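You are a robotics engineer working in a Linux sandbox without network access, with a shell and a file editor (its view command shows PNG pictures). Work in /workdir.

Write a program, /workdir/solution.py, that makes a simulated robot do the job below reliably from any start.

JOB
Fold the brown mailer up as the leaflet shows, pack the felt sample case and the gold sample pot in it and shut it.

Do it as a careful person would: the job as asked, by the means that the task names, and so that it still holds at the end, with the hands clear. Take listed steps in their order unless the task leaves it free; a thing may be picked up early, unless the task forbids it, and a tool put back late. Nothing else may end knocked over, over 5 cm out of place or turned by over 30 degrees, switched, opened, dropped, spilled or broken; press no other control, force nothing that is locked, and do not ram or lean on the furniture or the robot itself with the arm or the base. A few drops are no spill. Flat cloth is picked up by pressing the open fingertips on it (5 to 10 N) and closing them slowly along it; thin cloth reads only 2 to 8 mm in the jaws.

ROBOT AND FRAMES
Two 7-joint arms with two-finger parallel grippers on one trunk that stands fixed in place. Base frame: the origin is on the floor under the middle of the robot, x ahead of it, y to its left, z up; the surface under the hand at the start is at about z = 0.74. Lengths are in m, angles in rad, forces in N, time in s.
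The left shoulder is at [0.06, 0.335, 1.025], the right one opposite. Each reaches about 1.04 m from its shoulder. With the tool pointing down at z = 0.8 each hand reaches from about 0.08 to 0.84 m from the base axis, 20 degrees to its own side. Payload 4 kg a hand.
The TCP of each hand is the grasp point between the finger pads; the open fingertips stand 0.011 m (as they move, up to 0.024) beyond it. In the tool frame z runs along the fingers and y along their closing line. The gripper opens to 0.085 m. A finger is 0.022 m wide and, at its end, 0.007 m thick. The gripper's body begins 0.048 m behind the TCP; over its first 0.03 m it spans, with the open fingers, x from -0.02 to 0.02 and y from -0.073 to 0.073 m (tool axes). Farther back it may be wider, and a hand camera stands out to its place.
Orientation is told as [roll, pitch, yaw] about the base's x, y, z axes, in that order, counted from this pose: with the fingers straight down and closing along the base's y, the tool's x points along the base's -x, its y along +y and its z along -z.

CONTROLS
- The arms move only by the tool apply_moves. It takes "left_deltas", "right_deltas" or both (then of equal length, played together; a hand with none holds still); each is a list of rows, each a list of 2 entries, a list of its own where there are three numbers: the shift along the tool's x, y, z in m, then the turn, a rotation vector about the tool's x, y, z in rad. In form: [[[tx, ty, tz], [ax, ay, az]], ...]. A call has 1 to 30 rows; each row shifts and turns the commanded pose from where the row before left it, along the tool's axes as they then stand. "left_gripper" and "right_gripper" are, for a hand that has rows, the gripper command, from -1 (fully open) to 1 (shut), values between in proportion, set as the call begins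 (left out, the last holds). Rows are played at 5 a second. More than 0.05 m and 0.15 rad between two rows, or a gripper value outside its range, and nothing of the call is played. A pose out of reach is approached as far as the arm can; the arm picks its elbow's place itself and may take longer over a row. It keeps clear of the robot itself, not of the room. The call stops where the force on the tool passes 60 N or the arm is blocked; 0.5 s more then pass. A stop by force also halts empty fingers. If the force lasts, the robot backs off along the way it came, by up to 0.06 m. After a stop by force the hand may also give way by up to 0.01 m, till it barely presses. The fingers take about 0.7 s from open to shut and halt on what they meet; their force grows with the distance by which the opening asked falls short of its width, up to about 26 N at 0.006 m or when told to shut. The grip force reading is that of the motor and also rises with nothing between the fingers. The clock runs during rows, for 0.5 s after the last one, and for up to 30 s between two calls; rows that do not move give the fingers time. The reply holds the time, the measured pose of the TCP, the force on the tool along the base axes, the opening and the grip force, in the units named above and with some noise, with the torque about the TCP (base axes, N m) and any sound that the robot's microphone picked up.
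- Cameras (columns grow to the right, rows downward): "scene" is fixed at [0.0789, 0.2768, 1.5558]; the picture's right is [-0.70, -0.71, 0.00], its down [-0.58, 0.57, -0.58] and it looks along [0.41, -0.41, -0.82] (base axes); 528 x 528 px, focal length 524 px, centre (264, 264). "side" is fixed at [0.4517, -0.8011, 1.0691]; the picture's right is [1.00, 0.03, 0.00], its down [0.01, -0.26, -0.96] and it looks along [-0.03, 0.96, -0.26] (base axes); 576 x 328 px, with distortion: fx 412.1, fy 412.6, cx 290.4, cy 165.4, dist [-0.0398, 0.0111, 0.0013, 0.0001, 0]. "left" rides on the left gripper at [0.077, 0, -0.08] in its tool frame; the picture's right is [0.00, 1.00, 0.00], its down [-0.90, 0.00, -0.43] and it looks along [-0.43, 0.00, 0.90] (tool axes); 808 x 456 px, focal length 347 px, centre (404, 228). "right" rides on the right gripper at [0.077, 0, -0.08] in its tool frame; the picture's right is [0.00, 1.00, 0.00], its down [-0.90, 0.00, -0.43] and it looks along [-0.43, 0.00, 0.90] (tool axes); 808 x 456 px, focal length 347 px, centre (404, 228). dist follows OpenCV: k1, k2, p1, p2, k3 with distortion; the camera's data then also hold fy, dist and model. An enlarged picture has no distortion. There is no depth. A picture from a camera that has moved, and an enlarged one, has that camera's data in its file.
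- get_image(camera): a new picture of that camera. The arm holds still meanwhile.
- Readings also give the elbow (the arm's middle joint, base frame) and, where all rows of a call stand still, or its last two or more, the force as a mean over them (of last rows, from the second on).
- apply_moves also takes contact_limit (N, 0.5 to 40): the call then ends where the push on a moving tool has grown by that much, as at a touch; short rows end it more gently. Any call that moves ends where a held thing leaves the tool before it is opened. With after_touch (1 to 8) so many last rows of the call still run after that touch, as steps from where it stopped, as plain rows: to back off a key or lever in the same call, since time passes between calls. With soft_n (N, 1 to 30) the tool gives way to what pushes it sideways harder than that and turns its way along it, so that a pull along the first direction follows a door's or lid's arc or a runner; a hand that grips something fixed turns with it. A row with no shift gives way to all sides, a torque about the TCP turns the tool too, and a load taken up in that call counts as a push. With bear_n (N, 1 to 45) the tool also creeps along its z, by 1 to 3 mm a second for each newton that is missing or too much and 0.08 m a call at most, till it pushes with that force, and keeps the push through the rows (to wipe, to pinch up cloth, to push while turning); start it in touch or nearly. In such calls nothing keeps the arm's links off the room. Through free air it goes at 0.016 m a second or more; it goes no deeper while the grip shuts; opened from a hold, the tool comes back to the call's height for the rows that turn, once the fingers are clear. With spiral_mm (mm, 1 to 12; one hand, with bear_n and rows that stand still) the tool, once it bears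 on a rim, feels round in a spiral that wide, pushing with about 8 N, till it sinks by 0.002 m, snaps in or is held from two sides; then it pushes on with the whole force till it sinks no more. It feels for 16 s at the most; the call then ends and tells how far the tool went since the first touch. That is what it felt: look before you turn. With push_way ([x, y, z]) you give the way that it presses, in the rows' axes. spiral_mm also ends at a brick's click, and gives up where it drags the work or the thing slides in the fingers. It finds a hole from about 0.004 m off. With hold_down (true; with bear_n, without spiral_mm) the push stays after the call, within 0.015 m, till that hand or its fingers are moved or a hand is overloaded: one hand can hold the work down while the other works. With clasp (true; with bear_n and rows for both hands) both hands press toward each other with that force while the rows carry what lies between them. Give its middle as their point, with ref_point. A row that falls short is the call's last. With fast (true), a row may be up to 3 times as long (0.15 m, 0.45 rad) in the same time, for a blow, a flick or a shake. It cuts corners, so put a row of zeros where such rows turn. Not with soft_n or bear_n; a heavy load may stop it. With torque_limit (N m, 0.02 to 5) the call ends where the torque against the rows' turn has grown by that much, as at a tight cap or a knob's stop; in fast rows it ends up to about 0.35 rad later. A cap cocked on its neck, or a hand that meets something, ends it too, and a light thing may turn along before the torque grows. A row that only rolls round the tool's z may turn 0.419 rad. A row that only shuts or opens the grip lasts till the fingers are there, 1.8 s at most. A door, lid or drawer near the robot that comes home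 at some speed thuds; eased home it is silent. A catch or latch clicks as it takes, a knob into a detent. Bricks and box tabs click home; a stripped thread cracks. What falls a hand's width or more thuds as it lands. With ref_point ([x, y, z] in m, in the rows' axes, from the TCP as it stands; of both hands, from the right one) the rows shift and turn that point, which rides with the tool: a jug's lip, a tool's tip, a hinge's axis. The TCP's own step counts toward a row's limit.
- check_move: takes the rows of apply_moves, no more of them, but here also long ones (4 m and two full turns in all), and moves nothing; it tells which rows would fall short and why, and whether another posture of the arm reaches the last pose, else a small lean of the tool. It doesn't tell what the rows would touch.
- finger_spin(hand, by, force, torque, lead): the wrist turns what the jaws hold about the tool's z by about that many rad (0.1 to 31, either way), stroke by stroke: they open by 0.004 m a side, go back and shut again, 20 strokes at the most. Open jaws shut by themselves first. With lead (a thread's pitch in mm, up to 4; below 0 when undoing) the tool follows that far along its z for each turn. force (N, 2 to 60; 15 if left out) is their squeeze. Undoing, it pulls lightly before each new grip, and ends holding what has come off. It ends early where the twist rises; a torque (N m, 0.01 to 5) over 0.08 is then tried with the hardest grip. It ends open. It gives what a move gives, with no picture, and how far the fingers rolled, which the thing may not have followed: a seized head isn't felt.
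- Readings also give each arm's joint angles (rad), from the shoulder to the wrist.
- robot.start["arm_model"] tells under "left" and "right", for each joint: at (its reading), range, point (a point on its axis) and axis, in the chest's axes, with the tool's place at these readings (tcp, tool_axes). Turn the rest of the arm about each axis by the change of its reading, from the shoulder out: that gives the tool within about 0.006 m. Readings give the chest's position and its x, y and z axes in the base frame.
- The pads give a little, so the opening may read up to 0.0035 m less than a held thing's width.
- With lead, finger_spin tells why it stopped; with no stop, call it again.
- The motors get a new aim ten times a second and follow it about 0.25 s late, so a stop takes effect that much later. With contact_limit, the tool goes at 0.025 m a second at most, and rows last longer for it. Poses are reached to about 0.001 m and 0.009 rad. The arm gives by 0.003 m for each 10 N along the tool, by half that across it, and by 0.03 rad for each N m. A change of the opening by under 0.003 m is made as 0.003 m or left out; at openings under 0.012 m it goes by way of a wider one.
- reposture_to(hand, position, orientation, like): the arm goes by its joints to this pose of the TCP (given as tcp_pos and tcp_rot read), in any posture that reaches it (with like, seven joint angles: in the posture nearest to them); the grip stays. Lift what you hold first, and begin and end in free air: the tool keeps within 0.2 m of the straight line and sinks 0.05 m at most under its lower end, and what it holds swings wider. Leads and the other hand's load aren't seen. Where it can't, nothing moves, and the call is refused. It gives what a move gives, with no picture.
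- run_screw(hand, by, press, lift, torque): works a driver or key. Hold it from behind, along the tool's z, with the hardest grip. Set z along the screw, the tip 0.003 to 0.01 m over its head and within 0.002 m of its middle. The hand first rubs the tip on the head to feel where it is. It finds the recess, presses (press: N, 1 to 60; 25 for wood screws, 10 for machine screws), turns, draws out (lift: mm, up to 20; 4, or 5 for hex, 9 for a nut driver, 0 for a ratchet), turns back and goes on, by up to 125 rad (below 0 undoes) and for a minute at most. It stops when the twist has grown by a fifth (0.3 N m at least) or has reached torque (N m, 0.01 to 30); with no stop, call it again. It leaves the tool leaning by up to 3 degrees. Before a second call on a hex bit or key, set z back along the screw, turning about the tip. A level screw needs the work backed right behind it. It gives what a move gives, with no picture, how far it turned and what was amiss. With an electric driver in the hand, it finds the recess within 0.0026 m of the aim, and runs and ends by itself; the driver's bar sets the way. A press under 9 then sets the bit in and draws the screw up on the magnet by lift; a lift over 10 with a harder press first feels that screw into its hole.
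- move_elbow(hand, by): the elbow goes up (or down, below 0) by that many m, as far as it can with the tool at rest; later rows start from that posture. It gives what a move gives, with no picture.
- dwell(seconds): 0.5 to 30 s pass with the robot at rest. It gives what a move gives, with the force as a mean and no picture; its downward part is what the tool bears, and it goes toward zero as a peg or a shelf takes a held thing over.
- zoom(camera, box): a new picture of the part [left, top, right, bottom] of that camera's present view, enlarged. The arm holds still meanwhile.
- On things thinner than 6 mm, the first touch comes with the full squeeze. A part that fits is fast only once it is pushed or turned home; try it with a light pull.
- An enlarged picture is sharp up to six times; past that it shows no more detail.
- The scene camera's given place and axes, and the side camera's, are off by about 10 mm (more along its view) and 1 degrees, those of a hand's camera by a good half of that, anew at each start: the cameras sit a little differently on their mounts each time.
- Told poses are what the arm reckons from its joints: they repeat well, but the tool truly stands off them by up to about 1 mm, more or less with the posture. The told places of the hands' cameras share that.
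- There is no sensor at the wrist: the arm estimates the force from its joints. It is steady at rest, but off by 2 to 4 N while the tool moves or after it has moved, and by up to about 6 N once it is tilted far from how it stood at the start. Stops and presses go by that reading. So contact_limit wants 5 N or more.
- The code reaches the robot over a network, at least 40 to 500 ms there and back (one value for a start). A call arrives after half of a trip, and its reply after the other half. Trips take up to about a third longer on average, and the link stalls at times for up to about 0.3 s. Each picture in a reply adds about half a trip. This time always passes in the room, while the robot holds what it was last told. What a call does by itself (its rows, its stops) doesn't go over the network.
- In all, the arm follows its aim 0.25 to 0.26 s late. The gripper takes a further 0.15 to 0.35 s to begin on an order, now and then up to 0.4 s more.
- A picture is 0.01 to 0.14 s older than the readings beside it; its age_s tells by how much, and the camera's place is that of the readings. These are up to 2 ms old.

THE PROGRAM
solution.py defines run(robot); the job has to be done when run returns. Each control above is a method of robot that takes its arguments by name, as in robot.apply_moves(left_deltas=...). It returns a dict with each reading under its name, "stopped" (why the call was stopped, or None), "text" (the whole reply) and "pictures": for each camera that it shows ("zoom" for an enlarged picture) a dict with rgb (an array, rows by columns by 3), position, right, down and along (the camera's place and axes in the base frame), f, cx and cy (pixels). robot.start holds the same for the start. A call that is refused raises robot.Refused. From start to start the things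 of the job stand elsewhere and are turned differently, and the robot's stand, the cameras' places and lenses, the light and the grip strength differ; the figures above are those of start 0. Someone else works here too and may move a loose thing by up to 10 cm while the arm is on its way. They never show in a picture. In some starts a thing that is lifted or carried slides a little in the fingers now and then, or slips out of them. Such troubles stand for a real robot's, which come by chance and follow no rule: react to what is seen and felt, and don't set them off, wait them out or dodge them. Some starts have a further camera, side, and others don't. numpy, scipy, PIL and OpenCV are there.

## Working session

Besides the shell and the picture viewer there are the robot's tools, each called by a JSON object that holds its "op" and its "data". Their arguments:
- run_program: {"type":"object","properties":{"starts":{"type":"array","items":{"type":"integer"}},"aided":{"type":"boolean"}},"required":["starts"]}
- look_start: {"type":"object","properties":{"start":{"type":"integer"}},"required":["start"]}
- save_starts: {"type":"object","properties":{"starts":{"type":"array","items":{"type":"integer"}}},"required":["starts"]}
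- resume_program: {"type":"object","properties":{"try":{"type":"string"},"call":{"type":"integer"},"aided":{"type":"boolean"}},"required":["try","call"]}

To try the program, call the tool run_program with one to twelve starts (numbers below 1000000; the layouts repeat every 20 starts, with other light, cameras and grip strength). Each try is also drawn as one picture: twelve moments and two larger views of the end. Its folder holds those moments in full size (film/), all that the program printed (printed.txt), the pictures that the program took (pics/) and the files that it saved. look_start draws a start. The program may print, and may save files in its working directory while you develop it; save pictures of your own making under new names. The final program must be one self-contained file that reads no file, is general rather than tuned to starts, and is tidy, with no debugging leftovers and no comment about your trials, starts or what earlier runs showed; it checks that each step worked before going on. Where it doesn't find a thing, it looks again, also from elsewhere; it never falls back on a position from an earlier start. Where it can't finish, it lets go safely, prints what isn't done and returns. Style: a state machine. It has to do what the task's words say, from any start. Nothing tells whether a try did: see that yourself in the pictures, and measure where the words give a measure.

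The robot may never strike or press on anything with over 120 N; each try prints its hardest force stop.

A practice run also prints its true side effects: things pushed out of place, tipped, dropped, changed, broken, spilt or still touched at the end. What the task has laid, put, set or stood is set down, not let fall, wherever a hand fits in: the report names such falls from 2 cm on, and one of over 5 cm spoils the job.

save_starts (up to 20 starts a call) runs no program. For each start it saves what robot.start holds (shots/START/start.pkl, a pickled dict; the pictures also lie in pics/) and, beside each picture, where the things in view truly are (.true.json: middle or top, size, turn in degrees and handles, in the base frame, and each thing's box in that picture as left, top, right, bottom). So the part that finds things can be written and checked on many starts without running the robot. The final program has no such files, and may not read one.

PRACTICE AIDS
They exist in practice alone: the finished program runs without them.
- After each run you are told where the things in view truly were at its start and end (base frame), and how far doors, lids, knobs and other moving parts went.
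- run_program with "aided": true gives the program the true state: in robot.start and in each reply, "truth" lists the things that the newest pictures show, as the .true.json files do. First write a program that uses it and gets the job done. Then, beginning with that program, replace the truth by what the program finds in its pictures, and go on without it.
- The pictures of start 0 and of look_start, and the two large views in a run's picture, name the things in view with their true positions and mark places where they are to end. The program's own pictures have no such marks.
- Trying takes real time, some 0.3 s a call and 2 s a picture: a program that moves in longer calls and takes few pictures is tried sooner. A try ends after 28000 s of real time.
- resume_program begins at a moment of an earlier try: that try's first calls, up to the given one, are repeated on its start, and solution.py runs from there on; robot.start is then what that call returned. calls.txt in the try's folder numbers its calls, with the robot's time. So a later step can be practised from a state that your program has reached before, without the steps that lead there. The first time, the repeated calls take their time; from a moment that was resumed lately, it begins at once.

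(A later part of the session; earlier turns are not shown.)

View /workdir/t.png

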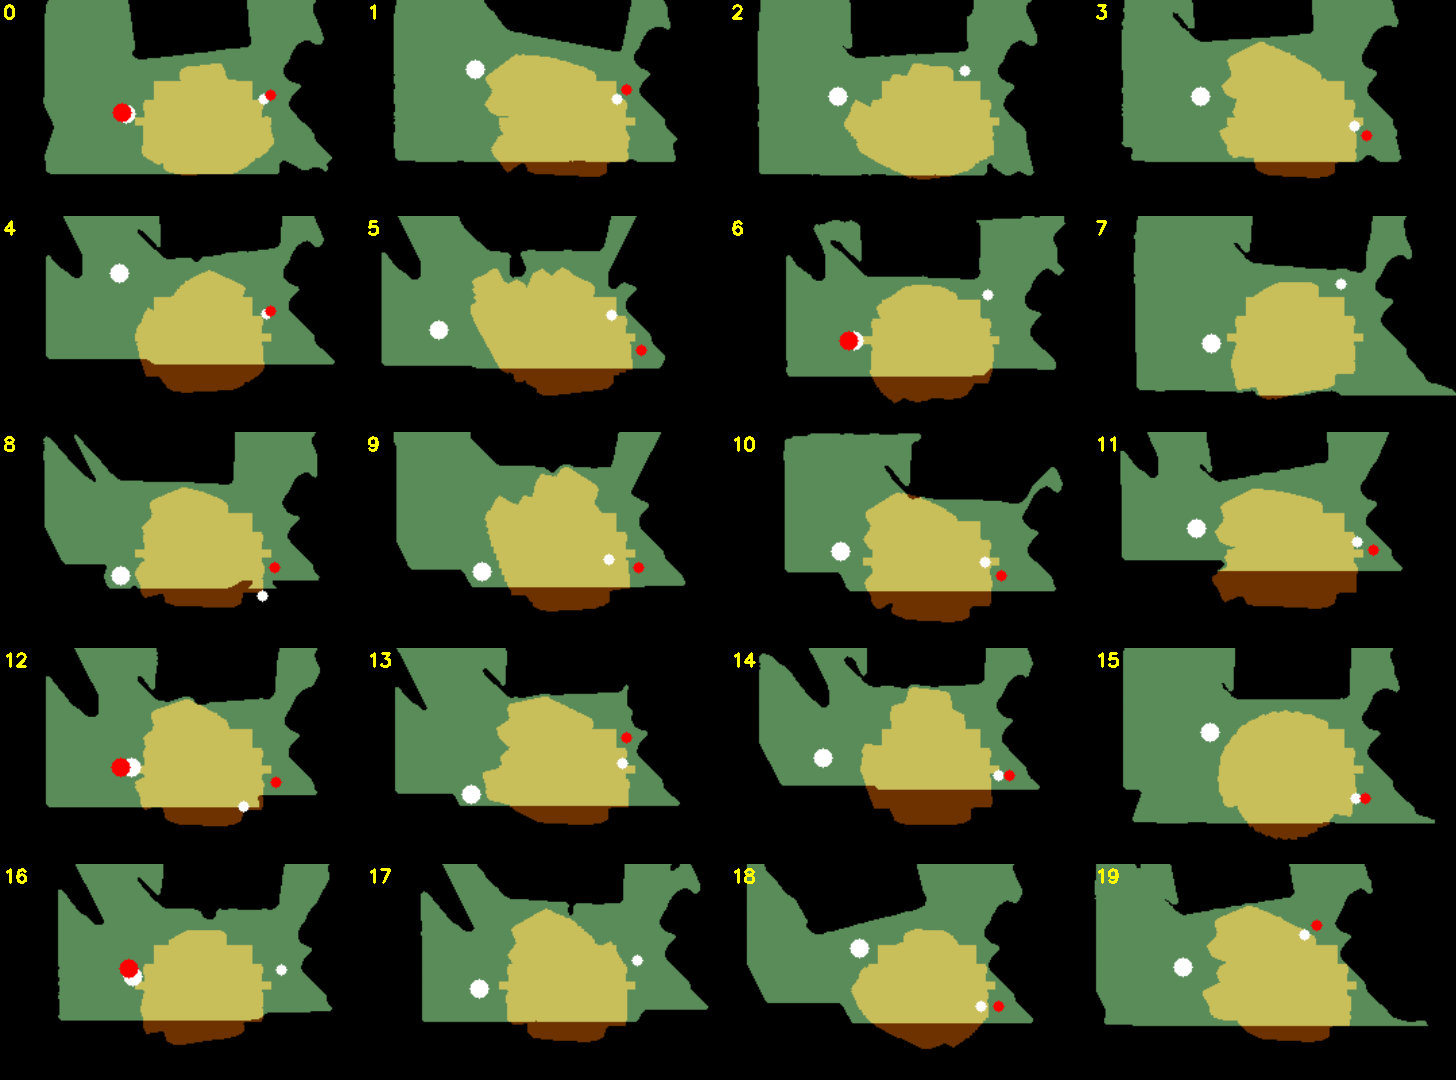

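```bash
cd /workdir && sed -n 27,57p dev/lsim.py | cut -c1-250; sed -n 90,115p dev/lsim.py | cut -c1-250; sed -n 175,200p dev/lsim.py | cut -c1-250
```

```text
def build(mu):
    meshes=[]; 
    def mesh(pts):
        meshes.append(f'<mesh name="m{len(meshes)}" vertex="{v(pts)}"/>'); return f'm{len(meshes)-1}'
    def slab(o): return mesh([(x,y,z) for x,y in o for z in(-T/2,T/2)])
    def body(n):
        par,pv,ax,o,L=P[n]; k=0.86*L/1000
        return (f'<body name="{n}"><joint name="{n}" pos="{v([*pv,0])}" axis="{ax[0]} {ax[1]} 0" stiffness="{k}" damping="{k*0.03}" frictionloss="{k*0.03}" armature="4e-5" range="-178 178" solreffriction="0.004 1" solimpfriction="0.99 0.999 0.001"/>'
                f'<geom class="card" type="mesh" mesh="{slab(o)}"/>'+''.join(body(c) for c in P if P[c][0]==n)+'</body>')
    box=f'<body name="base" pos="0.45 0 0.7414"><joint type="free" name="base" armature="0"/><geom class="card" type="mesh" mesh="{slab(rect(-93.2,93.2,-56.5,56.5))}"/>'+''.join(body(c) for c in P if P[c][0]=='base')+'</body>'
    def prism(yz,hx,k=1): return mesh([(x,k*y,z) for y,z in yz for x in(-hx,hx)])
    def cyl(r,z0,z1): return mesh([(r*np.cos(a),r*np.sin(a),z) for a in np.arange(12)*np.pi/6 for z in(z0,z1)])
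    def cub(x0,x1,y,z0,z1): return mesh([(x,yy,z) for x in(x0,x1) for yy in(-y,y) for z in(z0,z1)])
    hands='';eq='';act=''
    for i,h in enumerate(('left','right')):
        ct=2<<i; g=lambda m,nm,cl='hand': f'<geom name="{h}_{nm}" class="{cl}" type="mesh" mesh="{m}" contype="{ct}" conaffinity="{7-ct}"/>'
        cam=mesh([(82+a*.9*12+c*-.43*12,b*12,-101+a*.43*12+c*.9*12) for a in(-1,1) for b in(-1,1) for c in(-1,1)])
        s=f'<body name="{h}" pos="0.4 {0.3-0.6*i} 1.1" gravcomp="1"><freejoint name="{h}"/><inertial pos="0 0 0" mass="3" diaginertia=".03 .03 .03"/><site name="{h}"/>'
        s+=g(prism([(-20,-50),(20,-50),(42,-82),(37,-101),(-37,-101),(-42,-82)],15),'palm')+g(cyl(38.5,-101,-310),'body')+g(cub(-55,-32,14,-123,-84),'block')+g(cam,'cam')+g(cub(37,79,45,-171,-135),'bump')
        s+=g(mesh([(x,y,z+d) for x,z in((37,-122),(74,-107)) for y in(-6,6) for d in(-5,5)]),'strut')
        for j,k in enumerate((1,-1)):
            J=lambda nm,y,z: f'<joint name="{h}{nm}{j}" pos="{v([0,k*y,z])}" axis="{k} 0 0" armature="0.002" damping="0.02"/><inertial pos="0 0 0" mass=".02" diaginertia="1e-5 1e-5 1e-5"/>'
            s+=f'<body gravcomp="1">{J("k",13.2,-77.5)}'+g(prism([(8,-73),(17,-83),(55,-37),(46,-29)],17,k),f'knuckle{j}')
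            s+=f'<body gravcomp="1">{J("f",50.2,-33.5)}'+g(cub(0,0,0,0,0) if 0 else mesh([(x,k*y,z) for x in(-11,11) for y in(42.7,49.4) for z in(-26.5,11)]),f'pad{j}','pad')
            s+=g(prism([(48,-30),(55.7,-30),(55.7,0),(54,4.5),(48,4.5)],7.5,k),f'back{j}')+g(prism([(44,-36),(55.7,-26),(70,-34),(72,-44),(62,-46),(46,-40)],11,k),f'foll{j}')+'</body></body>'
            s+=f'<body gravcomp="1">{J("d",30.6,-83.5)}'+g(prism([(56,-93),(68,-94),(75,-38),(63,-36)],13.5,k),f'coup{j}')+'</body>'
            sr='solref="0.004 1" solimp="0.99 0.999 0.001"'
            eq+=f'<joint joint1="{h}f{j}" joint2="{h}k{j}" polycoef="0 -1 0 0 0" {sr}/><joint joint1="{h}d{j}" joint2="{h}k{j}" {sr}/>'
        eq+=f'<joint joint1="{h}k0" joint2="{h}k1" {sr}/>'
        hands+=s+f'</body><body name="{h}m" mocap="true"><site name="{h}m"/></body>'
        act+=f'<position name="{h}g" joint="{h}k0" kp="55" kv="0.6" forcerange="-2.9 2.9"/>'
    def tick(s):
        m,d=s.m,s.d
        for i,h in enumerate(s.cmd):
            p,R=s.pose(h); q,Q=s.aim[h]
            s.F[h]=F=R@((R.T@(q-p))*[1700,1700,2300]); E=Q@R.T
            d.xfrc_applied[s.bid[h]]=[*F,*(33*0.5*np.array([E[2,1]-E[1,2],E[0,2]-E[2,0],E[1,0]-E[0,1]]))]
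            if s.gd[h]>0: s.gd[h]-=0.005
            else: s.gw[h]+=np.clip(s.grip[h]-s.gw[h],-0.6,0.6)
            d.ctrl[i]=qof(s.gw[h])
        mujoco.mj_step(m,d,5)
        q=d.qpos[s.qa]; s.acc=np.maximum(s.acc,abs(q)); y=np.maximum(0.227,0.13+0.425*s.acc)
        s.sg=np.where(abs(q)>=s.acc-1e-9,np.sign(q),getattr(s,'sg',np.ones(len(q)))); yr=np.maximum(0.227,0.6*y); m.qpos_spring[s.qa]=np.clip(m.qpos_spring[s.qa],q-np.where(s.sg>0,y,yr),q+np.where(s.sg>0,yr,y))
        m.jnt_stiffness[s.ji]=s.len*s.mu['M']*np.interp(s.acc,[0.227,1.2,2.1],[1,s.mu['soft'],s.mu['soft']*0.85])/y
        a=s.angles()
        for k in 'lr':
            if not s.latched[k] and a[k+'out']>84 and a[k+'top']>80 and abs(a[k+'out']+a[k+'top']+a[k+'in']-270)<3.5:
                s.latched[k]=True; s.heard='heard: click, click'; s.log['CLICK']=1
            if s.latched[k]:
                for n in('out','top','in'): j=m.joint(k+n); m.qpos_spring[j.qposadr[0]]=np.pi/2; m.jnt_stiffness[j.id]=3; m.dof_damping[j.dofadr[0]]=0.03
        if int(d.time*200)%10==0:
            f=np.zeros(6)
            for i in range(d.ncon):
                a,b=sorted((s.gname[d.contact.geom[i][0]],s.gname[d.contact.geom[i][1]]),key=lambda n:not n.startswith(('left','right')))
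                if a.startswith(('left_','right_')):
                    mujoco.mj_contactForce(m,d,i,f); s.log[a+':'+b]=max(s.log.get(a+':'+b,0),f[0])
        if s.every and d.time>=s.next: s.snap(); s.next=d.time+s.every
    def draw(s,az,el,size=(420,340),scale=1100,at=(0,20,70)):
        m,d=s.m,s.d; W,H=size; c,yaw,_=s.boxpose(); B=Rot.from_euler('z',getattr(s,'vyaw',yaw),degrees=True).as_matrix()
        az,el=np.radians([az,el]); fw=B@np.array([-np.sin(az)*np.cos(el),np.cos(az)*np.cos(el),-np.sin(el)]); rt=B@np.array([np.cos(az),np.sin(az),0]); dn=np.cross(fw,rt)
        V=np.stack([rt,dn,fw]); o=np.array([c[0],c[1],ZT])+B@np.array(at)/1000
        img=np.full((H,W,3),235,np.uint8); zb=np.full((H,W),9.,'f')
        if not hasattr(s,'hull'):
            s.hull={}
            for g in range(1,m.ngeom):
                if m.geom_type[g]==7: k=m.geom_dataid[g]; p=m.mesh_vert[m.mesh_vertadr[k]:m.mesh_vertadr[k]+m.mesh_vertnum[k]].astype(float)
                elif m.geom_type[g]==6: p=np.array([(x,y,z) for x in(-1,1) for y in(-1,1) for z in(-1,1)])*m.geom_size[g]
                else: p=np.array([(.022*np.cos(a),.022*np.sin(a),z) for a in np.arange(12)*np.pi/6 for z in(-.0085,.0085)])
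                h=ConvexHull(p); F={}
                for f,e in zip(h.simplices,h.equations): F.setdefault(tuple(e[:3].round(2)+0),set()).update(f)
                s.hull[g]=(p,[(np.array(n),list(i)) for n,i in F.items()])
        X,Y=np.meshgrid(np.arange(W,dtype='f'),np.arange(H,dtype='f'))
        for g,(p,faces) in s.hull.items():
            R=V@d.geom_xmat[g].reshape(3,3); q=p@R.T+V@(d.geom_xpos[g]-o); nm=s.gname[g]
            col=np.array((120,150,230) if nm.startswith('left') else (120,210,130) if nm.startswith('right') else (230,60,60) if nm in('pot','case') else (225,170,110))*(1.15 if 'pad' in nm else 1)
            uv=q[:,:2]*scale+[W/2,H/2]
            for n,i in faces:
                n=R@n
                if n[2]>-0.02: continue
                poly=cv2.convexHull((uv[i]*16).astype('i')); x,y,w,h=cv2.boundingRect(poly//16); x0,y0,x1,y1=max(x,0),max(y,0),min(x+w+1,W),min(y+h+1,H)
                if x1<=x0 or y1<=y0: continue
                k=np.zeros((y1-y0,x1-x0),np.uint8); pp=poly-np.array([x0*16,y0*16],'i'); cv2.fillConvexPoly(k,pp,2,8,4); cv2.polylines(k,[pp],True,1,1,8,4)
                z=np.clip(q[i[0],2]-(n[0]*(X[y0:y1,x0:x1]-uv[i[0],0])+n[1]*(Y[y0:y1,x0:x1]-uv[i[0],1]))/scale/n[2],q[i,2].min(),q[i,2].max())
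```

```bash
cd /workdir; ls; ls dev; wc -l dev/*.py; cat dev/motion.py
```

```text
dev
m0.png
m1.png
pics
runs
shots
solution.py
start0
t.png
base.py
e1.py
e2.py
e3.py
e4.py
fold.py
geo.py
handpics.py
ik.py
k1.py
k2.py
k3.py
k4.py
l1.py
l2.py
l3.py
l4.py
l45.py
l5.py
l6.py
lay.py
lrun.py
lsim.py
motion.py
real.py
rect.py
rect2.py
s1.py
s2.py
s3.py
s4.py
seat.py
seq.py
sight.py
t1.py
t2.py
t3.py
true_poses.npy
wall.py
    72 dev/base.py
    30 dev/e1.py
    17 dev/e2.py
    20 dev/e3.py
    26 dev/e4.py
   345 dev/fold.py
    28 dev/geo.py
    17 dev/handpics.py
    33 dev/ik.py
    49 dev/k1.py
    19 dev/k2.py
    17 dev/k3.py
    16 dev/k4.py
     7 dev/l1.py
     7 dev/l2.py
     7 dev/l3.py
     6 dev/l4.py
    16 dev/l45.py
     8 dev/l5.py
     6 dev/l6.py
    21 dev/lay.py
    21 dev/lrun.py
   214 dev/lsim.py
   233 dev/motion.py
    63 dev/real.py
    19 dev/rect.py
    21 dev/rect2.py
    14 dev/s1.py
    15 dev/s2.py
    15 dev/s3.py
    17 dev/s4.py
    13 dev/seat.py
    43 dev/seq.py
   327 dev/sight.py
     9 dev/t1.py
    12 dev/t2.py
    19 dev/t3.py
    15 dev/wall.py
  1837 total
import re
from functools import cached_property

import cv2
import numpy as np
from scipy.optimize import least_squares
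from scipy.spatial.transform import Rotation

FINGERS_DOWN = np.diag([-1.0, 1.0, -1.0])
OPEN = 85.0
STIFFNESS = 2.1
ROLL = 18.0
ELBOW_IN = [0.8, 0.35, 0.4, 1.93, -0.17, 0.9, -0.32]


class Trouble(Exception):
    """A step did not go as it should."""


def sin(a):
    return np.sin(np.radians(a))


def cos(a):
    return np.cos(np.radians(a))


def turn(vector_deg):
    return Rotation.from_rotvec(np.array(vector_deg, float), degrees=True).as_matrix()


def leaning(lean):
    """The rotation that tips an upright hand's wrist toward +x and +y by these angles."""
    return turn([-lean[1], lean[0], 0])


def tip_length(width):
    """How far the fingertips stand beyond the TCP at this opening."""
    return np.sqrt(57.5 ** 2 - (37 - (85.4 - width) / 2) ** 2) - 33


def tool_axes(pose):
    """A pose is x, y, z (mm), the bearing of the hand's camera and the hand's lean (degrees)."""
    return leaning(pose[4:6]) @ turn([0, 0, pose[3] + 180]) @ FINGERS_DOWN


def spin_and_lean(axes):
    """Splits a rotation into a turn about the vertical and a lean (degrees)."""
    up = axes[:, 2]
    lean = up[:2] * np.degrees(np.arctan2(np.hypot(*up[:2]), up[2])) / max(np.hypot(*up[:2]), 1e-9)
    level = leaning(lean).T @ axes
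    return np.degrees(np.arctan2(level[1, 0], level[0, 0])), lean


class Frame:
    """A level frame on the table: origin (mm, base frame) and heading of its x axis."""

    def __init__(self, x, y, z, yaw):
        self.origin, self.yaw, self.pose = np.array([x, y, z], float), yaw, np.array([x, y, yaw], float)
        self.axes = turn([0, 0, yaw])

    def world(self, points):
        return self.origin + np.asarray(points, float) @ self.axes.T

    def local(self, points):
        return (np.asarray(points, float) - self.origin) @ self.axes


class Hand:
    """One gripper. Its moves are written for the right hand; the left one mirrors them."""

    def __init__(self, name):
        self.name, self.side = name, 1 if name == "right" else -1
        self.aim = np.array([0, 0, 0, -180.0, 0, 0])
        self.pose, self.force = self.aim.copy(), np.zeros(3)
        self.width = self.opening = OPEN

    def read(self, reply):
        spin, lean = spin_and_lean(Rotation.from_euler("xyz", reply[self.name + "_tcp_rot"]).as_matrix())
        spin += 360 * round((self.aim[3] - spin + 180) / 360) - 180
        self.pose = np.array([*np.array(reply[self.name + "_tcp_pos"]) * 1000, spin, *lean])
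        self.force = np.array(reply[self.name + "_ft_force"])
        self.opening = reply[self.name + "_gripper_width"] * 1000

    def place(self, frame, at, spin, lean=(0, 0), ref=(0, 0, 0), width=None):
        """The pose that puts the point `ref` (from between the fingertips, hand upright) at `at`."""
        flip = np.array([self.side, 1, 1])
        lean = np.array(lean) * flip[:2]
        spin = spin if self.side > 0 else -180 - spin
        reach = np.array(ref) * flip - [0, 0, tip_length(self.width if width is None else width)]
        tcp = frame.world(np.array(at) * flip - leaning(lean) @ reach)
        return np.array([*tcp, spin + frame.yaw, *(frame.axes[:2, :2] @ lean)])

    def shifted(self, x=0, y=0, z=0):
        return self.aim + [x, y, z, 0, 0, 0]

    @staticmethod
    def pushing(pose, force):
        """What to command so that a hand held at this pose pushes with this force (N, base axes)."""
        axes = tool_axes(pose)
        return pose + [*(axes @ (axes.T @ force / [1.5, 1.5, 2.4])), 0, 0, 0]

    def spun(self, frame, spin):
        pose = self.aim.copy()
        pose[3] = self.place(frame, (0, 0, 0), spin)[3]
        return pose

    def drawn_back(self, by):
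        return self.shifted(*(-by * tool_axes(self.aim)[:, 2]))


class Arms:
    """Plays paths of poses as rows and keeps track of what was commanded."""

    def __init__(self, robot):
        self.robot, self.clicks = robot, 0
        self.left, self.right = Hand("left"), Hand("right")
        self.hands = self.left, self.right
        self.take(robot.start if "left_tcp_pos" in robot.start else robot.dwell(seconds=0.5))
        for hand in self.hands:
            hand.aim, hand.width = hand.pose.copy(), min(hand.opening, OPEN)

    def other(self, hand):
        return self.left if hand is self.right else self.right

    def take(self, reply):
        self.reply = reply
        self.clicks += sum(line.count("click") for line in reply["text"].splitlines() if line.startswith("heard"))
        for hand in self.hands:
            hand.read(reply)

    @staticmethod
    def steps(start, poses, step, swing):
        path = []
        for pose in poses:
            change = pose - start
            angle = Rotation.from_matrix(tool_axes(start).T @ tool_axes(pose)).magnitude()
            angle = max(np.degrees(angle), abs(change[3]) + 0.3 * np.hypot(*change[4:]))
            only_rolls = not change[[0, 1, 2, 4, 5]].any()
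            n = int(max(np.linalg.norm(change[:3]) / step, angle / (ROLL if only_rolls else swing))) + 1
            path += [start + change * (i + 1) / n for i in range(n)]
            start = pose
        return path

    def move(self, paths, widths=None, step=45.0, swing=7.5, **options):
        """paths: hand -> pose or poses; widths: hand -> opening, set as the move begins."""
        widths = dict(widths or {})
        paths = {**{hand: hand.aim for hand in widths}, **paths}
        paths = {h: self.steps(h.aim, np.reshape(p, (-1, 6)), step, swing) for h, p in paths.items()}
        count = max(len(path) for path in paths.values())
        for hand, width in widths.items():
            count = max(count, 1 + int(abs(width - hand.width) / 25))
        for path in paths.values():
            path += [path[-1]] * (count - len(path))
        first = 0
        while first < count:
            call = dict(options)
            for hand, path in paths.items():
                rows = []
                for pose in path[first:first + 30]:
                    axes = tool_axes(hand.aim)
                    rows.append([(axes.T @ (pose - hand.aim)[:3] / 1000).tolist(),
                                 Rotation.from_matrix(axes.T @ tool_axes(pose)).as_rotvec().tolist()])
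                    hand.aim = pose
                call[hand.name + "_deltas"] = rows
                if hand in widths:
                    hand.width = widths.pop(hand)
                    call[hand.name + "_gripper"] = float(np.clip(1 - 2 * hand.width / OPEN, -1, 1))
            self.take(self.robot.apply_moves(**call))
            stop, text = self.reply["stopped"], self.reply["text"]
            short = [hand for hand in paths if f"{hand.name} hand out of reach" in text]
            for hand in self.hands if stop else short:
                hand.aim = hand.pose.copy()
            if short and max(np.linalg.norm((h.pose - paths[h][first:first + 30][-1])[:3]) for h in short) > 4 and not stop:
                raise Trouble(f"the {short[0].name} hand does not reach")
            if not stop:
                first += 30
            elif "left the tool" in stop:
                done = first + int(re.search(r"stopped in row (\d+)", text).group(1)) - 1
                return self.move({h: path[done:] for h, path in paths.items()}, None, step * 1.05, swing * 1.05, **options)
            elif "contact_limit" in options and "passed its limit" not in stop:
                return False
            else:
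                raise Trouble(stop)
        return True

    def touch(self, hand, depth=20.0, limit=6.0):
        """Lowers the hand till it touches; tells whether it did."""
        return not self.move({hand: hand.shifted(z=-depth)}, step=3.0, contact_limit=limit)

    def bear(self, hand, force, path=None, **options):
        """Presses straight down with this force, through the path and on after it."""
        way = (tool_axes(hand.aim).T @ [0, 0, -1]).tolist()
        self.move({hand: [hand.aim] * 3 if path is None else path}, bear_n=force, hold_down=True,
                  push_way=way, **options)

    def press_to(self, hand, goal, limit=47.0):
        """Makes up for the arm's give till the hand is at the goal or pushes with the limit."""
        for _ in range(5):
            miss = (goal - hand.pose)[:3]
            room = (limit - np.linalg.norm(hand.force)) / STIFFNESS
            size = np.linalg.norm(miss)
            if size < 1.2 or room < 1.5:
                break
            self.move({hand: hand.shifted(*(miss * min(1.4, room / size)))}, step=4)
        return np.linalg.norm((goal - hand.pose)[:3])

    def ease_off(self, hand, by=35.0):
        """Takes a pressing hand up into free air, where its readings tell its commanded pose again."""
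        self.travel({hand: hand.shifted(z=by)}, step=15)

    def travel(self, paths, widths=None, **options):
        """A move that ends in free air, where the readings tell the commanded pose again."""
        goals = {hand: np.reshape(poses, (-1, 6))[-1] for hand, poses in paths.items()}
        self.move(paths, widths, **options)
        for _ in range(2):
            missed = {hand: goal for hand, goal in goals.items() if np.linalg.norm((hand.pose - goal)[:3]) > 1.8}
            if not missed:
                return True
            for hand in missed:
                hand.aim = hand.pose.copy()
            self.move(missed)
        return all(np.linalg.norm((hand.pose - goal)[:3]) < 4 for hand, goal in goals.items())

    def tuck_elbow(self):
        """Swings the left elbow inward, which keeps it off the room's wall at that side."""
        self.take(self.robot.reposture_to(hand="left", position=self.reply["left_tcp_pos"],
                                          orientation=self.reply["left_tcp_rot"], like=ELBOW_IN))
        self.left.aim = self.left.pose.copy()

    def raise_elbow(self):
        """Raises the left elbow as far as it goes, which keeps it off that wall where it can't swing in."""
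        self.take(self.robot.move_elbow(hand="left", by=0.15))
```

```bash
cd /workdir; cat dev/fold.py
```

```text
# ---------------------------------------------------------------- folding
# The mailer's frame: x along the front wall, y toward the lid, z up from the table (mm).

CARD = 2.8
HALF_X, HALF_Y, WALL, LID = 93.2, 56.5, 59.2, 109.3
FRONT, INWARD, BACK, OUTWARD = -90, -180, -270, -360      # where a hand's camera stands


class Flap:
    """A panel that lies flat beyond a crease: a point of the crease, the way out, its length."""

    def __init__(self, crease, outward, length=0.0):
        self.crease, self.outward, self.length = np.array(crease, float), np.array(outward, float), length

    def point(self, angle, radius, below=CARD / 2):
        """A point of its underside when it is raised by this angle."""
        out = radius * cos(angle) + below * sin(angle)
        return np.array([*(self.crease + out * self.outward), CARD / 2 + radius * sin(angle) - below * cos(angle)])


class Folder:
    """The moves that fold the mailer."""

    def __init__(self, arms):
        self.arms = arms
        self.frame = None

    def note(self, tag):
        pass

    def at(self, hand, *where, **more):
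        return hand.place(self.frame, *where, **more)

    def park(self, spins):
        """Takes hands to their sides of the mailer and rolls them there."""
        paths = {}
        for hand, spin in spins.items():
            spot, near = (self.at(hand, at, spin, width=0) for at in ((200, -60, 150), (115, -75, 160)))
            facing_front = abs(hand.aim[3] - self.at(hand, (0, 0, 0), FRONT)[3]) < 45
            if spin == FRONT:
                paths[hand] = [np.r_[near[:3], hand.aim[3], 0, 0], near]
            elif facing_front:
                paths[hand] = [np.r_[near[:3], hand.aim[3], 0, 0], near, spot]
            else:
                paths[hand] = [np.r_[spot[:3], hand.aim[3], 0, 0], spot]
        self.arms.travel(paths)

    def hold(self, hand, spot, spin, lean, width, force=32):
        """Presses the blank on the table with the fingertips."""
        above = self.at(hand, (spot[0], spot[1] + 0.3 * min(lean[1], 0) * 4, 95), spin, lean, width=width)
        self.arms.travel({hand: [above, self.at(hand, (*spot, 16), spin, lean, width=width)]}, {hand: width})
        self.arms.touch(hand, 25)
        self.arms.bear(hand, force)

    def hold_base(self, hand, spot=(28, -10), lean=(12, -3)):
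        self.hold(hand, spot, FRONT, lean, 0)

    def slide(self, frames, spots):
        """Both hands press a fingertip on the blank and take it along through these frames."""
        def pose(hand, frame, z):
            level = Frame(*frame.world((*spots[hand], 0)), -90)
            return hand.place(level, (0, 0, z), OUTWARD, (6, 0), width=0)
        hands = self.arms.hands
        self.arms.travel({h: [pose(h, self.frame, z) for z in (110, 14)] for h in hands}, {h: 0 for h in hands})
        heights = {}
        for hand in hands:
            self.arms.touch(hand)
            heights[hand] = hand.pose[2] - pose(hand, self.frame, 0)[2]
        self.arms.move({h: pose(h, self.frame, heights[h] - 5) for h in hands}, step=5)
        self.arms.move({h: [pose(h, frame, heights[h] - 5) for frame in frames] for h in hands}, step=14)
        self.note("slid")
        self.arms.travel({h: [h.shifted(z=12), h.shifted(z=110)] for h in hands})

    def lift(self, hand, flap, spin, width, lean):
        """Presses a finger pad against the flap's edge and swings the edge off the table."""
        def pose(a, radius):
            return self.at(hand, flap.point(a, radius), spin, lean * flap.outward, (*(width / 2 * flap.outward), 0), width=width)
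        for push in (9.5, 12, 14.5):
            start = pose(0, flap.length + 7)
            self.arms.travel({hand: [start + [0, 0, z, 0, 0, 0] for z in (75, 12)]}, {hand: width})
            touched = self.arms.touch(hand, 16)
            level = np.array([0, 0, hand.aim[2] - 0.5 - start[2] if touched else -1.5, 0, 0, 0])
            arc = [pose(a, flap.length - push * min(1, 0.5 + a / 16)) + level for a in (0, 2, 5, 8, 14, *np.linspace(22, 68, 6))]
            self.arms.move({hand: [start + level] + arc}, step=7)
            self.note("lifted")
            lifted = np.linalg.norm((hand.pose - hand.aim)[:3]) > 3.2
            self.arms.move({hand: [pose(a, flap.length + 8) for a in (60, 45)]}, step=20)
            if lifted:
                return
        raise Trouble("a flap does not come off the table")

    def crease(self, hand, pose, start):
        """Pushes a wall nearly flat on the base, so that it springs back to upright."""
        self.arms.move({hand: [pose(a) for a in (*range(start, 151, 15), 163)]}, step=12)
        self.arms.press_to(hand, pose(163))
        self.note("creased")
        self.arms.move({hand: [pose(a) for a in (140, 115, 90, 70)]}, step=20)

    def loosen_front(self, hand):
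        self.lift(hand, Flap((28, -HALF_Y), (0, -1), 58.6), OUTWARD, OPEN, 4)
        self.arms.move({hand: hand.shifted(z=45)})

    def fork(self, hand, flap, spin, grip):
        """Brings one finger under a flap that stands ajar, sets the flap upright and pinches it."""
        def pose(out, z):
            return self.at(hand, (*(flap.crease + out * flap.outward), z), spin, 12 * flap.outward, (*(30 * flap.outward), 0), width=60)
        self.arms.move({hand: [pose(flap.length + 9, 45), pose(flap.length + 4, 6)]}, {hand: 60})
        self.arms.move({hand: [pose(flap.length - 13, 14), pose(flap.length - 24, 20)]}, step=8)
        self.arms.move({hand: grip}, {hand: 0}, step=5)
        self.note("pinched")

    def swing_lid(self, hand, holder):
        tuck = Flap((20, HALF_Y + WALL + LID), (0, 1), 52.5)
        self.lift(hand, tuck, OUTWARD, OPEN, 4)

        def grip(back, tip, pull=0):
            root = Flap((20, HALF_Y), (0, 1)).point(back, WALL + LID + pull, 0)
            return self.at(hand, root + [0, 22 * cos(back + tip), 22 * sin(back + tip)], OUTWARD,
                           (0, 90 - back - tip), width=CARD)
        self.fork(hand, tuck, OUTWARD, grip(0, 78))
        self.arms.ease_off(holder, 45)
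        self.arms.move({holder: self.at(holder, (185, 0, 40), OUTWARD, (14, 0), width=50)}, {holder: 50})
        self.hold(holder, (185, 0), OUTWARD, (14, 0), 50)
        self.arms.move({hand: [grip(b, 78 - 0.8 * b, min(b / 15, 3)) for b in range(10, 131, 10)]}, step=25)
        self.note("swung")
        self.arms.move({hand: [grip(b, 0.6 * (85 - b), 0) for b in (115, 100, 80, 64)]}, step=25)
        self.arms.move({}, {hand: 40})
        self.arms.move({hand: hand.drawn_back(60)})
        self.note("let go")

    def back_wall(self, hand):
        def pose(at, lean):
            return self.at(hand, at, BACK, (0, lean), (0, -11, 0), width=0)
        flap = Flap((-10, HALF_Y), (0, 1))
        self.arms.move({hand: [pose((60, 200, 260), 10), pose((0, 170, 100), 25), pose((-10, 135, 36), 30)]}, {hand: 0})
        self.note("behind")
        self.crease(hand, lambda a: pose(flap.point(a, 48), np.interp(a, (90, 150), (28, 10))), 60)
        self.arms.travel({hand: [pose((0, 130, 60), 25), pose((215, 125, 120), 10), self.at(hand, (225, 0, 150), BACK, width=0)]})

    def front_wall(self, hand):
        def pose(at):
            return self.at(hand, at, OUTWARD, (10, -6), (0, 6.7, 0), width=0)
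        flap = Flap((32, -HALF_Y), (0, -1), 58.6)
        self.arms.travel({hand: [pose((60, -132, 95)), pose((32, -128, 8))]}, {hand: 0})
        self.note("behind")
        self.arms.move({hand: pose((32, -108, 8))}, step=12)
        self.crease(hand, lambda a: pose(flap.point(a, 48)), 30)
        self.arms.travel({hand: pose((32, -100, 95))})

    def sweep_ear(self, hand, way, spin, low, angles, outward, backward):
        """Sweeps an ear inward, pushing low and sliding upward, so that its wall does not tip over."""
        self.arms.move({hand: [
            self.at(hand, (90 + 38 * cos(a), way * (HALF_Y - 38 * sin(a)), low + np.interp(a, (0, 120), (0, 12))), spin,
                    (np.interp(a, angles, outward), np.interp(a, angles, backward)), width=0)
            for a in range(-75, 121, 15)]}, step=15)
        self.note("ear")

    def back_ear(self, hand):
        def pose(at, lean):
            return self.at(hand, at, OUTWARD, lean, width=0)
        self.arms.travel({hand: [pose((150, -70, 95), (15, 0)), pose((165, 10, 50), (30, 0)), pose((152, 112, 16), (30, 14)),
                                 pose((98, 116, 11), (12, 24))]}, {hand: 0})
        self.sweep_ear(hand, 1, OUTWARD, 11, (-75, -40, -15, 10, 45, 90), (10, 16, 27, 32, 34, 36), (24, 24, 16, 4, -10, -22))
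        self.arms.move({hand: [pose((100, 10, 23), (36, -22)), pose((160, -20, 70), (10, -10))]})

    def front_ear(self, hand):
        def pose(at, lean):
            return self.at(hand, at, BACK, lean, width=0)
        self.arms.travel({hand: [pose((160, -60, 95), (8, -10)), pose((110, -118, 95), (6, -6)), pose((94, -114, 9), (6, -8))]}, {hand: 0})
        self.sweep_ear(hand, -1, BACK, 7, (-45, 0, 90), (6, 12, 22), (-8, -10, -16))
        self.arms.move({hand: [pose((100, -12, 19), (20, -16)), pose((160, -20, 70), (8, -12))]})

    def raise_side(self, hand):
        """Pulls the outer wall up by the inner one, then clamps the narrow top strip and breaks its crease."""
        outer, inner = Flap((HALF_X, -12), (1, 0)), Flap((159.1, -12), (1, 0), 57.2)

        def grip(angle, radius, up, lean=0, inward=0):
            at = outer.point(angle, radius, 0) + up * np.array([sin(lean), 0, cos(lean)]) - [inward, 0, 0]
            return self.at(hand, at, BACK, (lean, np.interp(angle, (0, 45), (-4, -10))), width=CARD)
        self.lift(hand, inner, BACK, OPEN, 4)
        self.fork(hand, inner, BACK, grip(0, 66, 27))
        self.arms.move({hand: [grip(a, 66, 27 - a / 45, max(0, a - 60) * 0.6) for a in range(15, 91, 15)]}, step=15)
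        self.note("raised")
        self.arms.move({hand: grip(90, 66, 25, 18, 9)}, {hand: 8}, step=4)
        self.arms.move({hand: [grip(90, 66, 9, 18, 6), grip(90, 59.1, 2.5, 6, 3.5)]}, step=6)
        self.arms.move({hand: [grip(90, 59.1, 2.5, 4)] * 4}, {hand: 0})
        self.note("regrip")
        self.arms.move({hand: [grip(a, 59.1, 2.5, -0.15 * (90 - a)) for a in range(78, 17, -12)]}, step=10)
        self.note("bent")
        self.arms.move({hand: [hand.aim] * 2 + [grip(50, 59.1, 25), grip(55, 59.1, 75)]}, {hand: 40}, step=20)

    def roll_side(self, hand):
        """The inner finger rolls the inner wall over and down while the outer one backs the outer wall."""
        self.arms.move({hand: self.at(hand, (205, -12, 115), BACK, (18, 0), width=48)}, {hand: 48})
        for inner, outer in (((186, 62), (231, 44)), ((150, 72), (193, 52)), ((112, 82), (154, 60)), ((78, 73), (120, 49)),
                             ((58, 66), (99, 42)), ((57, 56), (96, 42)), ((60, 38), (95.5, 34)), ((62, 22), (95.5, 22)),
                             ((72, 25), (95.5, 25)), ((82, 29), (95.5, 29))):
            self.astride(hand, inner, outer)
            self.note("roll")

    def astride(self, hand, inner, outer):
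        """Puts one fingertip inside the side wall and one outside it, each at its (x, z)."""
        gap = np.subtract(outer, inner)
        width, (x, z) = np.hypot(*gap), np.add(inner, outer) / 2
        lean = np.degrees(np.arctan2(-gap[1], gap[0]))
        tilt = min(0, -24 + 0.45 * lean + 0.2 * max(x - 90, 0))
        self.arms.move({hand: self.at(hand, (x, -19, z), BACK, (lean, tilt), width=width)}, {hand: width}, step=10)

    def seat_tabs(self, hand, helper):
        """One hand keeps the inner wall upright while the other presses the wall's top till the tabs click."""
        def press(x, z):
            return self.at(helper, (-x, 28, z), FRONT, (np.interp(x, (-20, 70), (20, PRESS_LEAN)), -14), (7, 0, -1), width=0)

        def cage(width, shut=False, out=0):
            self.arms.move({hand: [self.at(hand, (89.8 + out, -19, 29), BACK, (0, -24), width=width)] * 3}, {hand: 0 if shut else width})
        self.arms.clicks = 0
        cage(9.6, True)
        self.note("shut")
        cage(14, out=1.5)
        self.arms.ease_off(helper, 45)
        self.arms.travel({helper: [press(-20, 75), press(25, 84), press(65, 78), press(PRESS_X, 73)]})
        self.arms.touch(helper, 14)
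        for force in (22, 27, 32, 37, 37):
            latched = self.arms.clicks
            self.arms.bear(helper, 27 if latched else force)
            self.note("press")
            cage(9.6, True)
            self.note("shut")
            cage(14, out=1.5)
            self.note("open")
            if latched:
                break
        cage(9.6, True)
        self.arms.ease_off(helper, 10)
        self.arms.travel({helper: [press(65, 76), press(25, 84), press(-20, 100)]})
        self.unclamp(hand)
        self.note("free")

    def clamp(self, hand):
        """Holds the tray by a side wall."""
        def pose(x, z):
            return self.at(hand, (x, -16 - 0.5 * (z - 24), z), BACK, (0, -26), width=9.6)
        self.arms.travel({hand: [pose(130, 100), pose(89.8, 85), pose(89.8, 24)]}, {hand: 34}, step=25)
        self.arms.move({hand: [hand.aim] * 3}, {hand: 0})

    def carry(self, hand, goal):
        """Takes the clamped tray to another place."""
        self.frame = goal
        self.arms.move({hand: self.at(hand, (89.8, -16, 24), BACK, (0, -26), width=9.6)}, step=12, swing=3)

    def unclamp(self, hand):
        self.arms.move({}, {hand: 30})
        self.arms.travel({hand: [hand.drawn_back(70), self.at(hand, (160, -55, 120), BACK, (5, -15), width=0)]})

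    def pick(self, hand, thing, size):
        """Grips a thing across the x axis of its frame and lifts it a little; tells whether it holds."""
        def pose(z):
            return hand.place(thing, (0, 0, z), FRONT, (0, -6), width=size)
        self.arms.travel({hand: [pose(110), pose(40), pose(GRIP_Z)]}, {hand: 76})
        self.arms.move({hand: [hand.aim] * 4}, {hand: 0})
        self.arms.move({hand: pose(25)}, step=10)
        return abs(hand.opening - size) < 4

    def set_in(self, hand, spot, spin, size):
        """Carries the held thing over the side wall and sets it on the tray's floor."""
        def pose(x, y, z):
            return self.at(hand, (x, y, z), spin, turn([0, 0, spin - FRONT])[:2, :2] @ [0, -6], width=size)
        self.arms.travel({hand: [pose(205, -25, 35), pose(160, -15, 84), pose(*spot, 84)]}, step=30)
        self.note("above")
        self.arms.move({hand: pose(*spot, CARD + GRIP_Z + 8)}, step=20)
        self.arms.move({hand: pose(*spot, CARD + GRIP_Z - 4)}, step=3, contact_limit=6)
        self.note("down")
        self.arms.move({hand: [hand.aim] * 3}, {hand: size + 8})
        self.arms.travel({hand: [pose(*spot, 30), pose(*spot, 90), pose(160, -40, 120)]}, step=20)
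        self.note("packed")

    def fold_wing(self, hand):
        """Sweeps a wing flat against the upright lid, so that it springs back to square."""
        def pose(angle, radius=38, up=0, push=0):
            lean = np.interp(angle, (0, 60, 110, 150), (28, 36, 36, 26)), np.interp(angle, (0, 45, 90, 150), (12, 4, -12, -20))
            z = np.interp(angle, (45, 130), (100, 116)) + up
            return self.at(hand, (82.1 + radius * cos(angle), HALF_Y + 2 + push - radius * sin(angle), z), BACK, lean, width=0)
        self.arms.travel({hand: [pose(10, 125, 40), pose(-30, 100), pose(-50, 50)]}, {hand: 0})
        self.note("behind")
        self.arms.move({hand: [pose(a) for a in range(-45, 151, 15)] + [pose(165, 40, 0, WING_PUSH)]}, step=14)
        self.note("flat")
        self.arms.move({hand: [pose(135, 42), pose(105, 46), pose(80, 62), pose(50, 130, 30)]}, step=20)
        self.note("wing")

    def fold_tuck(self, hand):
        """Pinches the tuck flap and bends it forward while the lid gives way backward."""
        def pose(back, lean, radius=16, width=CARD):
            at = (35, HALF_Y + 2 + LID * sin(back) - radius * sin(lean), 60.6 + LID * cos(back) + radius * cos(lean))
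            spin, aslant = spin_and_lean(leaning((0, -lean)) @ leaning((12, 0)))
            return self.at(hand, at, OUTWARD + spin, aslant, width=width)
        self.arms.travel({hand: [pose(0, 8, 85, 60) + [*self.frame.axes[:, 0] * 150, 0, 0, 0], pose(0, 8, 85, 60), pose(0, 8, 16, 60)]}, {hand: 60})
        self.arms.move({hand: [pose(2, 8)] * 4}, {hand: 0})
        self.note("pinched")
        self.arms.move({hand: [pose(t * TUCK_BACK, 8 + t * (TUCK_LEAN - 8)) for t in np.linspace(0.2, 1, 5)]}, step=12)
        self.note("tuck")
        self.arms.move({hand: [pose(22, 46), pose(8, 36)]}, step=20)
        self.arms.move({}, {hand: 40})
        self.arms.move({hand: [hand.drawn_back(30), pose(4, 15, 85, 40)]})
        self.note("tuck rest")

    def back_stop(self, hand):
        """Sets the fingertips against the back wall, so that the tray can't slide away."""
        def pose(x, y, z):
            return self.at(hand, (x, y, z), BACK, (50, 12), (0, -11, 0), width=0)
        self.arms.travel({hand: [pose(170, 20, 110), pose(150, 85, 50), pose(10, 75, 48), pose(2, 59, 48)]}, {hand: 0}, step=30)

    def shut_lid(self, hand):
        """The front finger folds the tuck flap in and draws it down; the rear one follows on the lid."""
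        def pose(angle, radius, lean=0):
            at = 0, HALF_Y - radius * cos(angle), 60.6 + radius * sin(angle)
            return self.at(hand, at, OUTWARD, (0, lean), (0, -31, 0), width=62)
        self.arms.travel({hand: [pose(94, 205), pose(97, 160)]}, {hand: 62})
        for angle, radius, lean in ((88, 134, 0), (76, 124, 0), (57, 124, 0), (45, 122, 0), (33, 112, 0), (25, TUCK_IN, 0)):
            self.arms.move({hand: pose(angle, radius, lean)}, step=8)
            self.note("closing")
        stop = self.arms.other(hand)
        self.arms.press_to(hand, pose(25, TUCK_IN) + (stop.pose - stop.aim) * [1, 1, 0, 0, 0, 0], 14)
        self.note("bent")
        more = hand.aim - pose(25, TUCK_IN)
        for angle, radius, lean in ((17, TUCK_IN, -4), (9, TUCK_IN, -8), (3, TUCK_IN + 1, -12)):
            self.arms.move({hand: pose(angle, radius, lean) + more}, step=8)
            self.note("closing")

        def rear(y, z):
            return self.at(hand, (0, y, z), OUTWARD, (0, -11), (0, OPEN / 2, 0), width=OPEN)
        self.arms.move({hand: [rear(12, 76)] * 2}, {hand: OPEN})
        self.note("opened")
        self.arms.move({hand: [rear(8, 68), rear(4, 60)]}, step=4)
        self.note("pressed")
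        self.arms.move({hand: [rear(4, 66)]}, step=2)
        self.note("easing")
        self.arms.move({hand: [rear(4, 75), rear(4, 140)]}, step=10)
        self.note("let go")


WING_PUSH, TUCK_BACK, TUCK_LEAN, TUCK_IN = 24, 34, 64, 104
PRESS_LEAN, PRESS_X = 50, 88.5
GRIP_Z = 5
```

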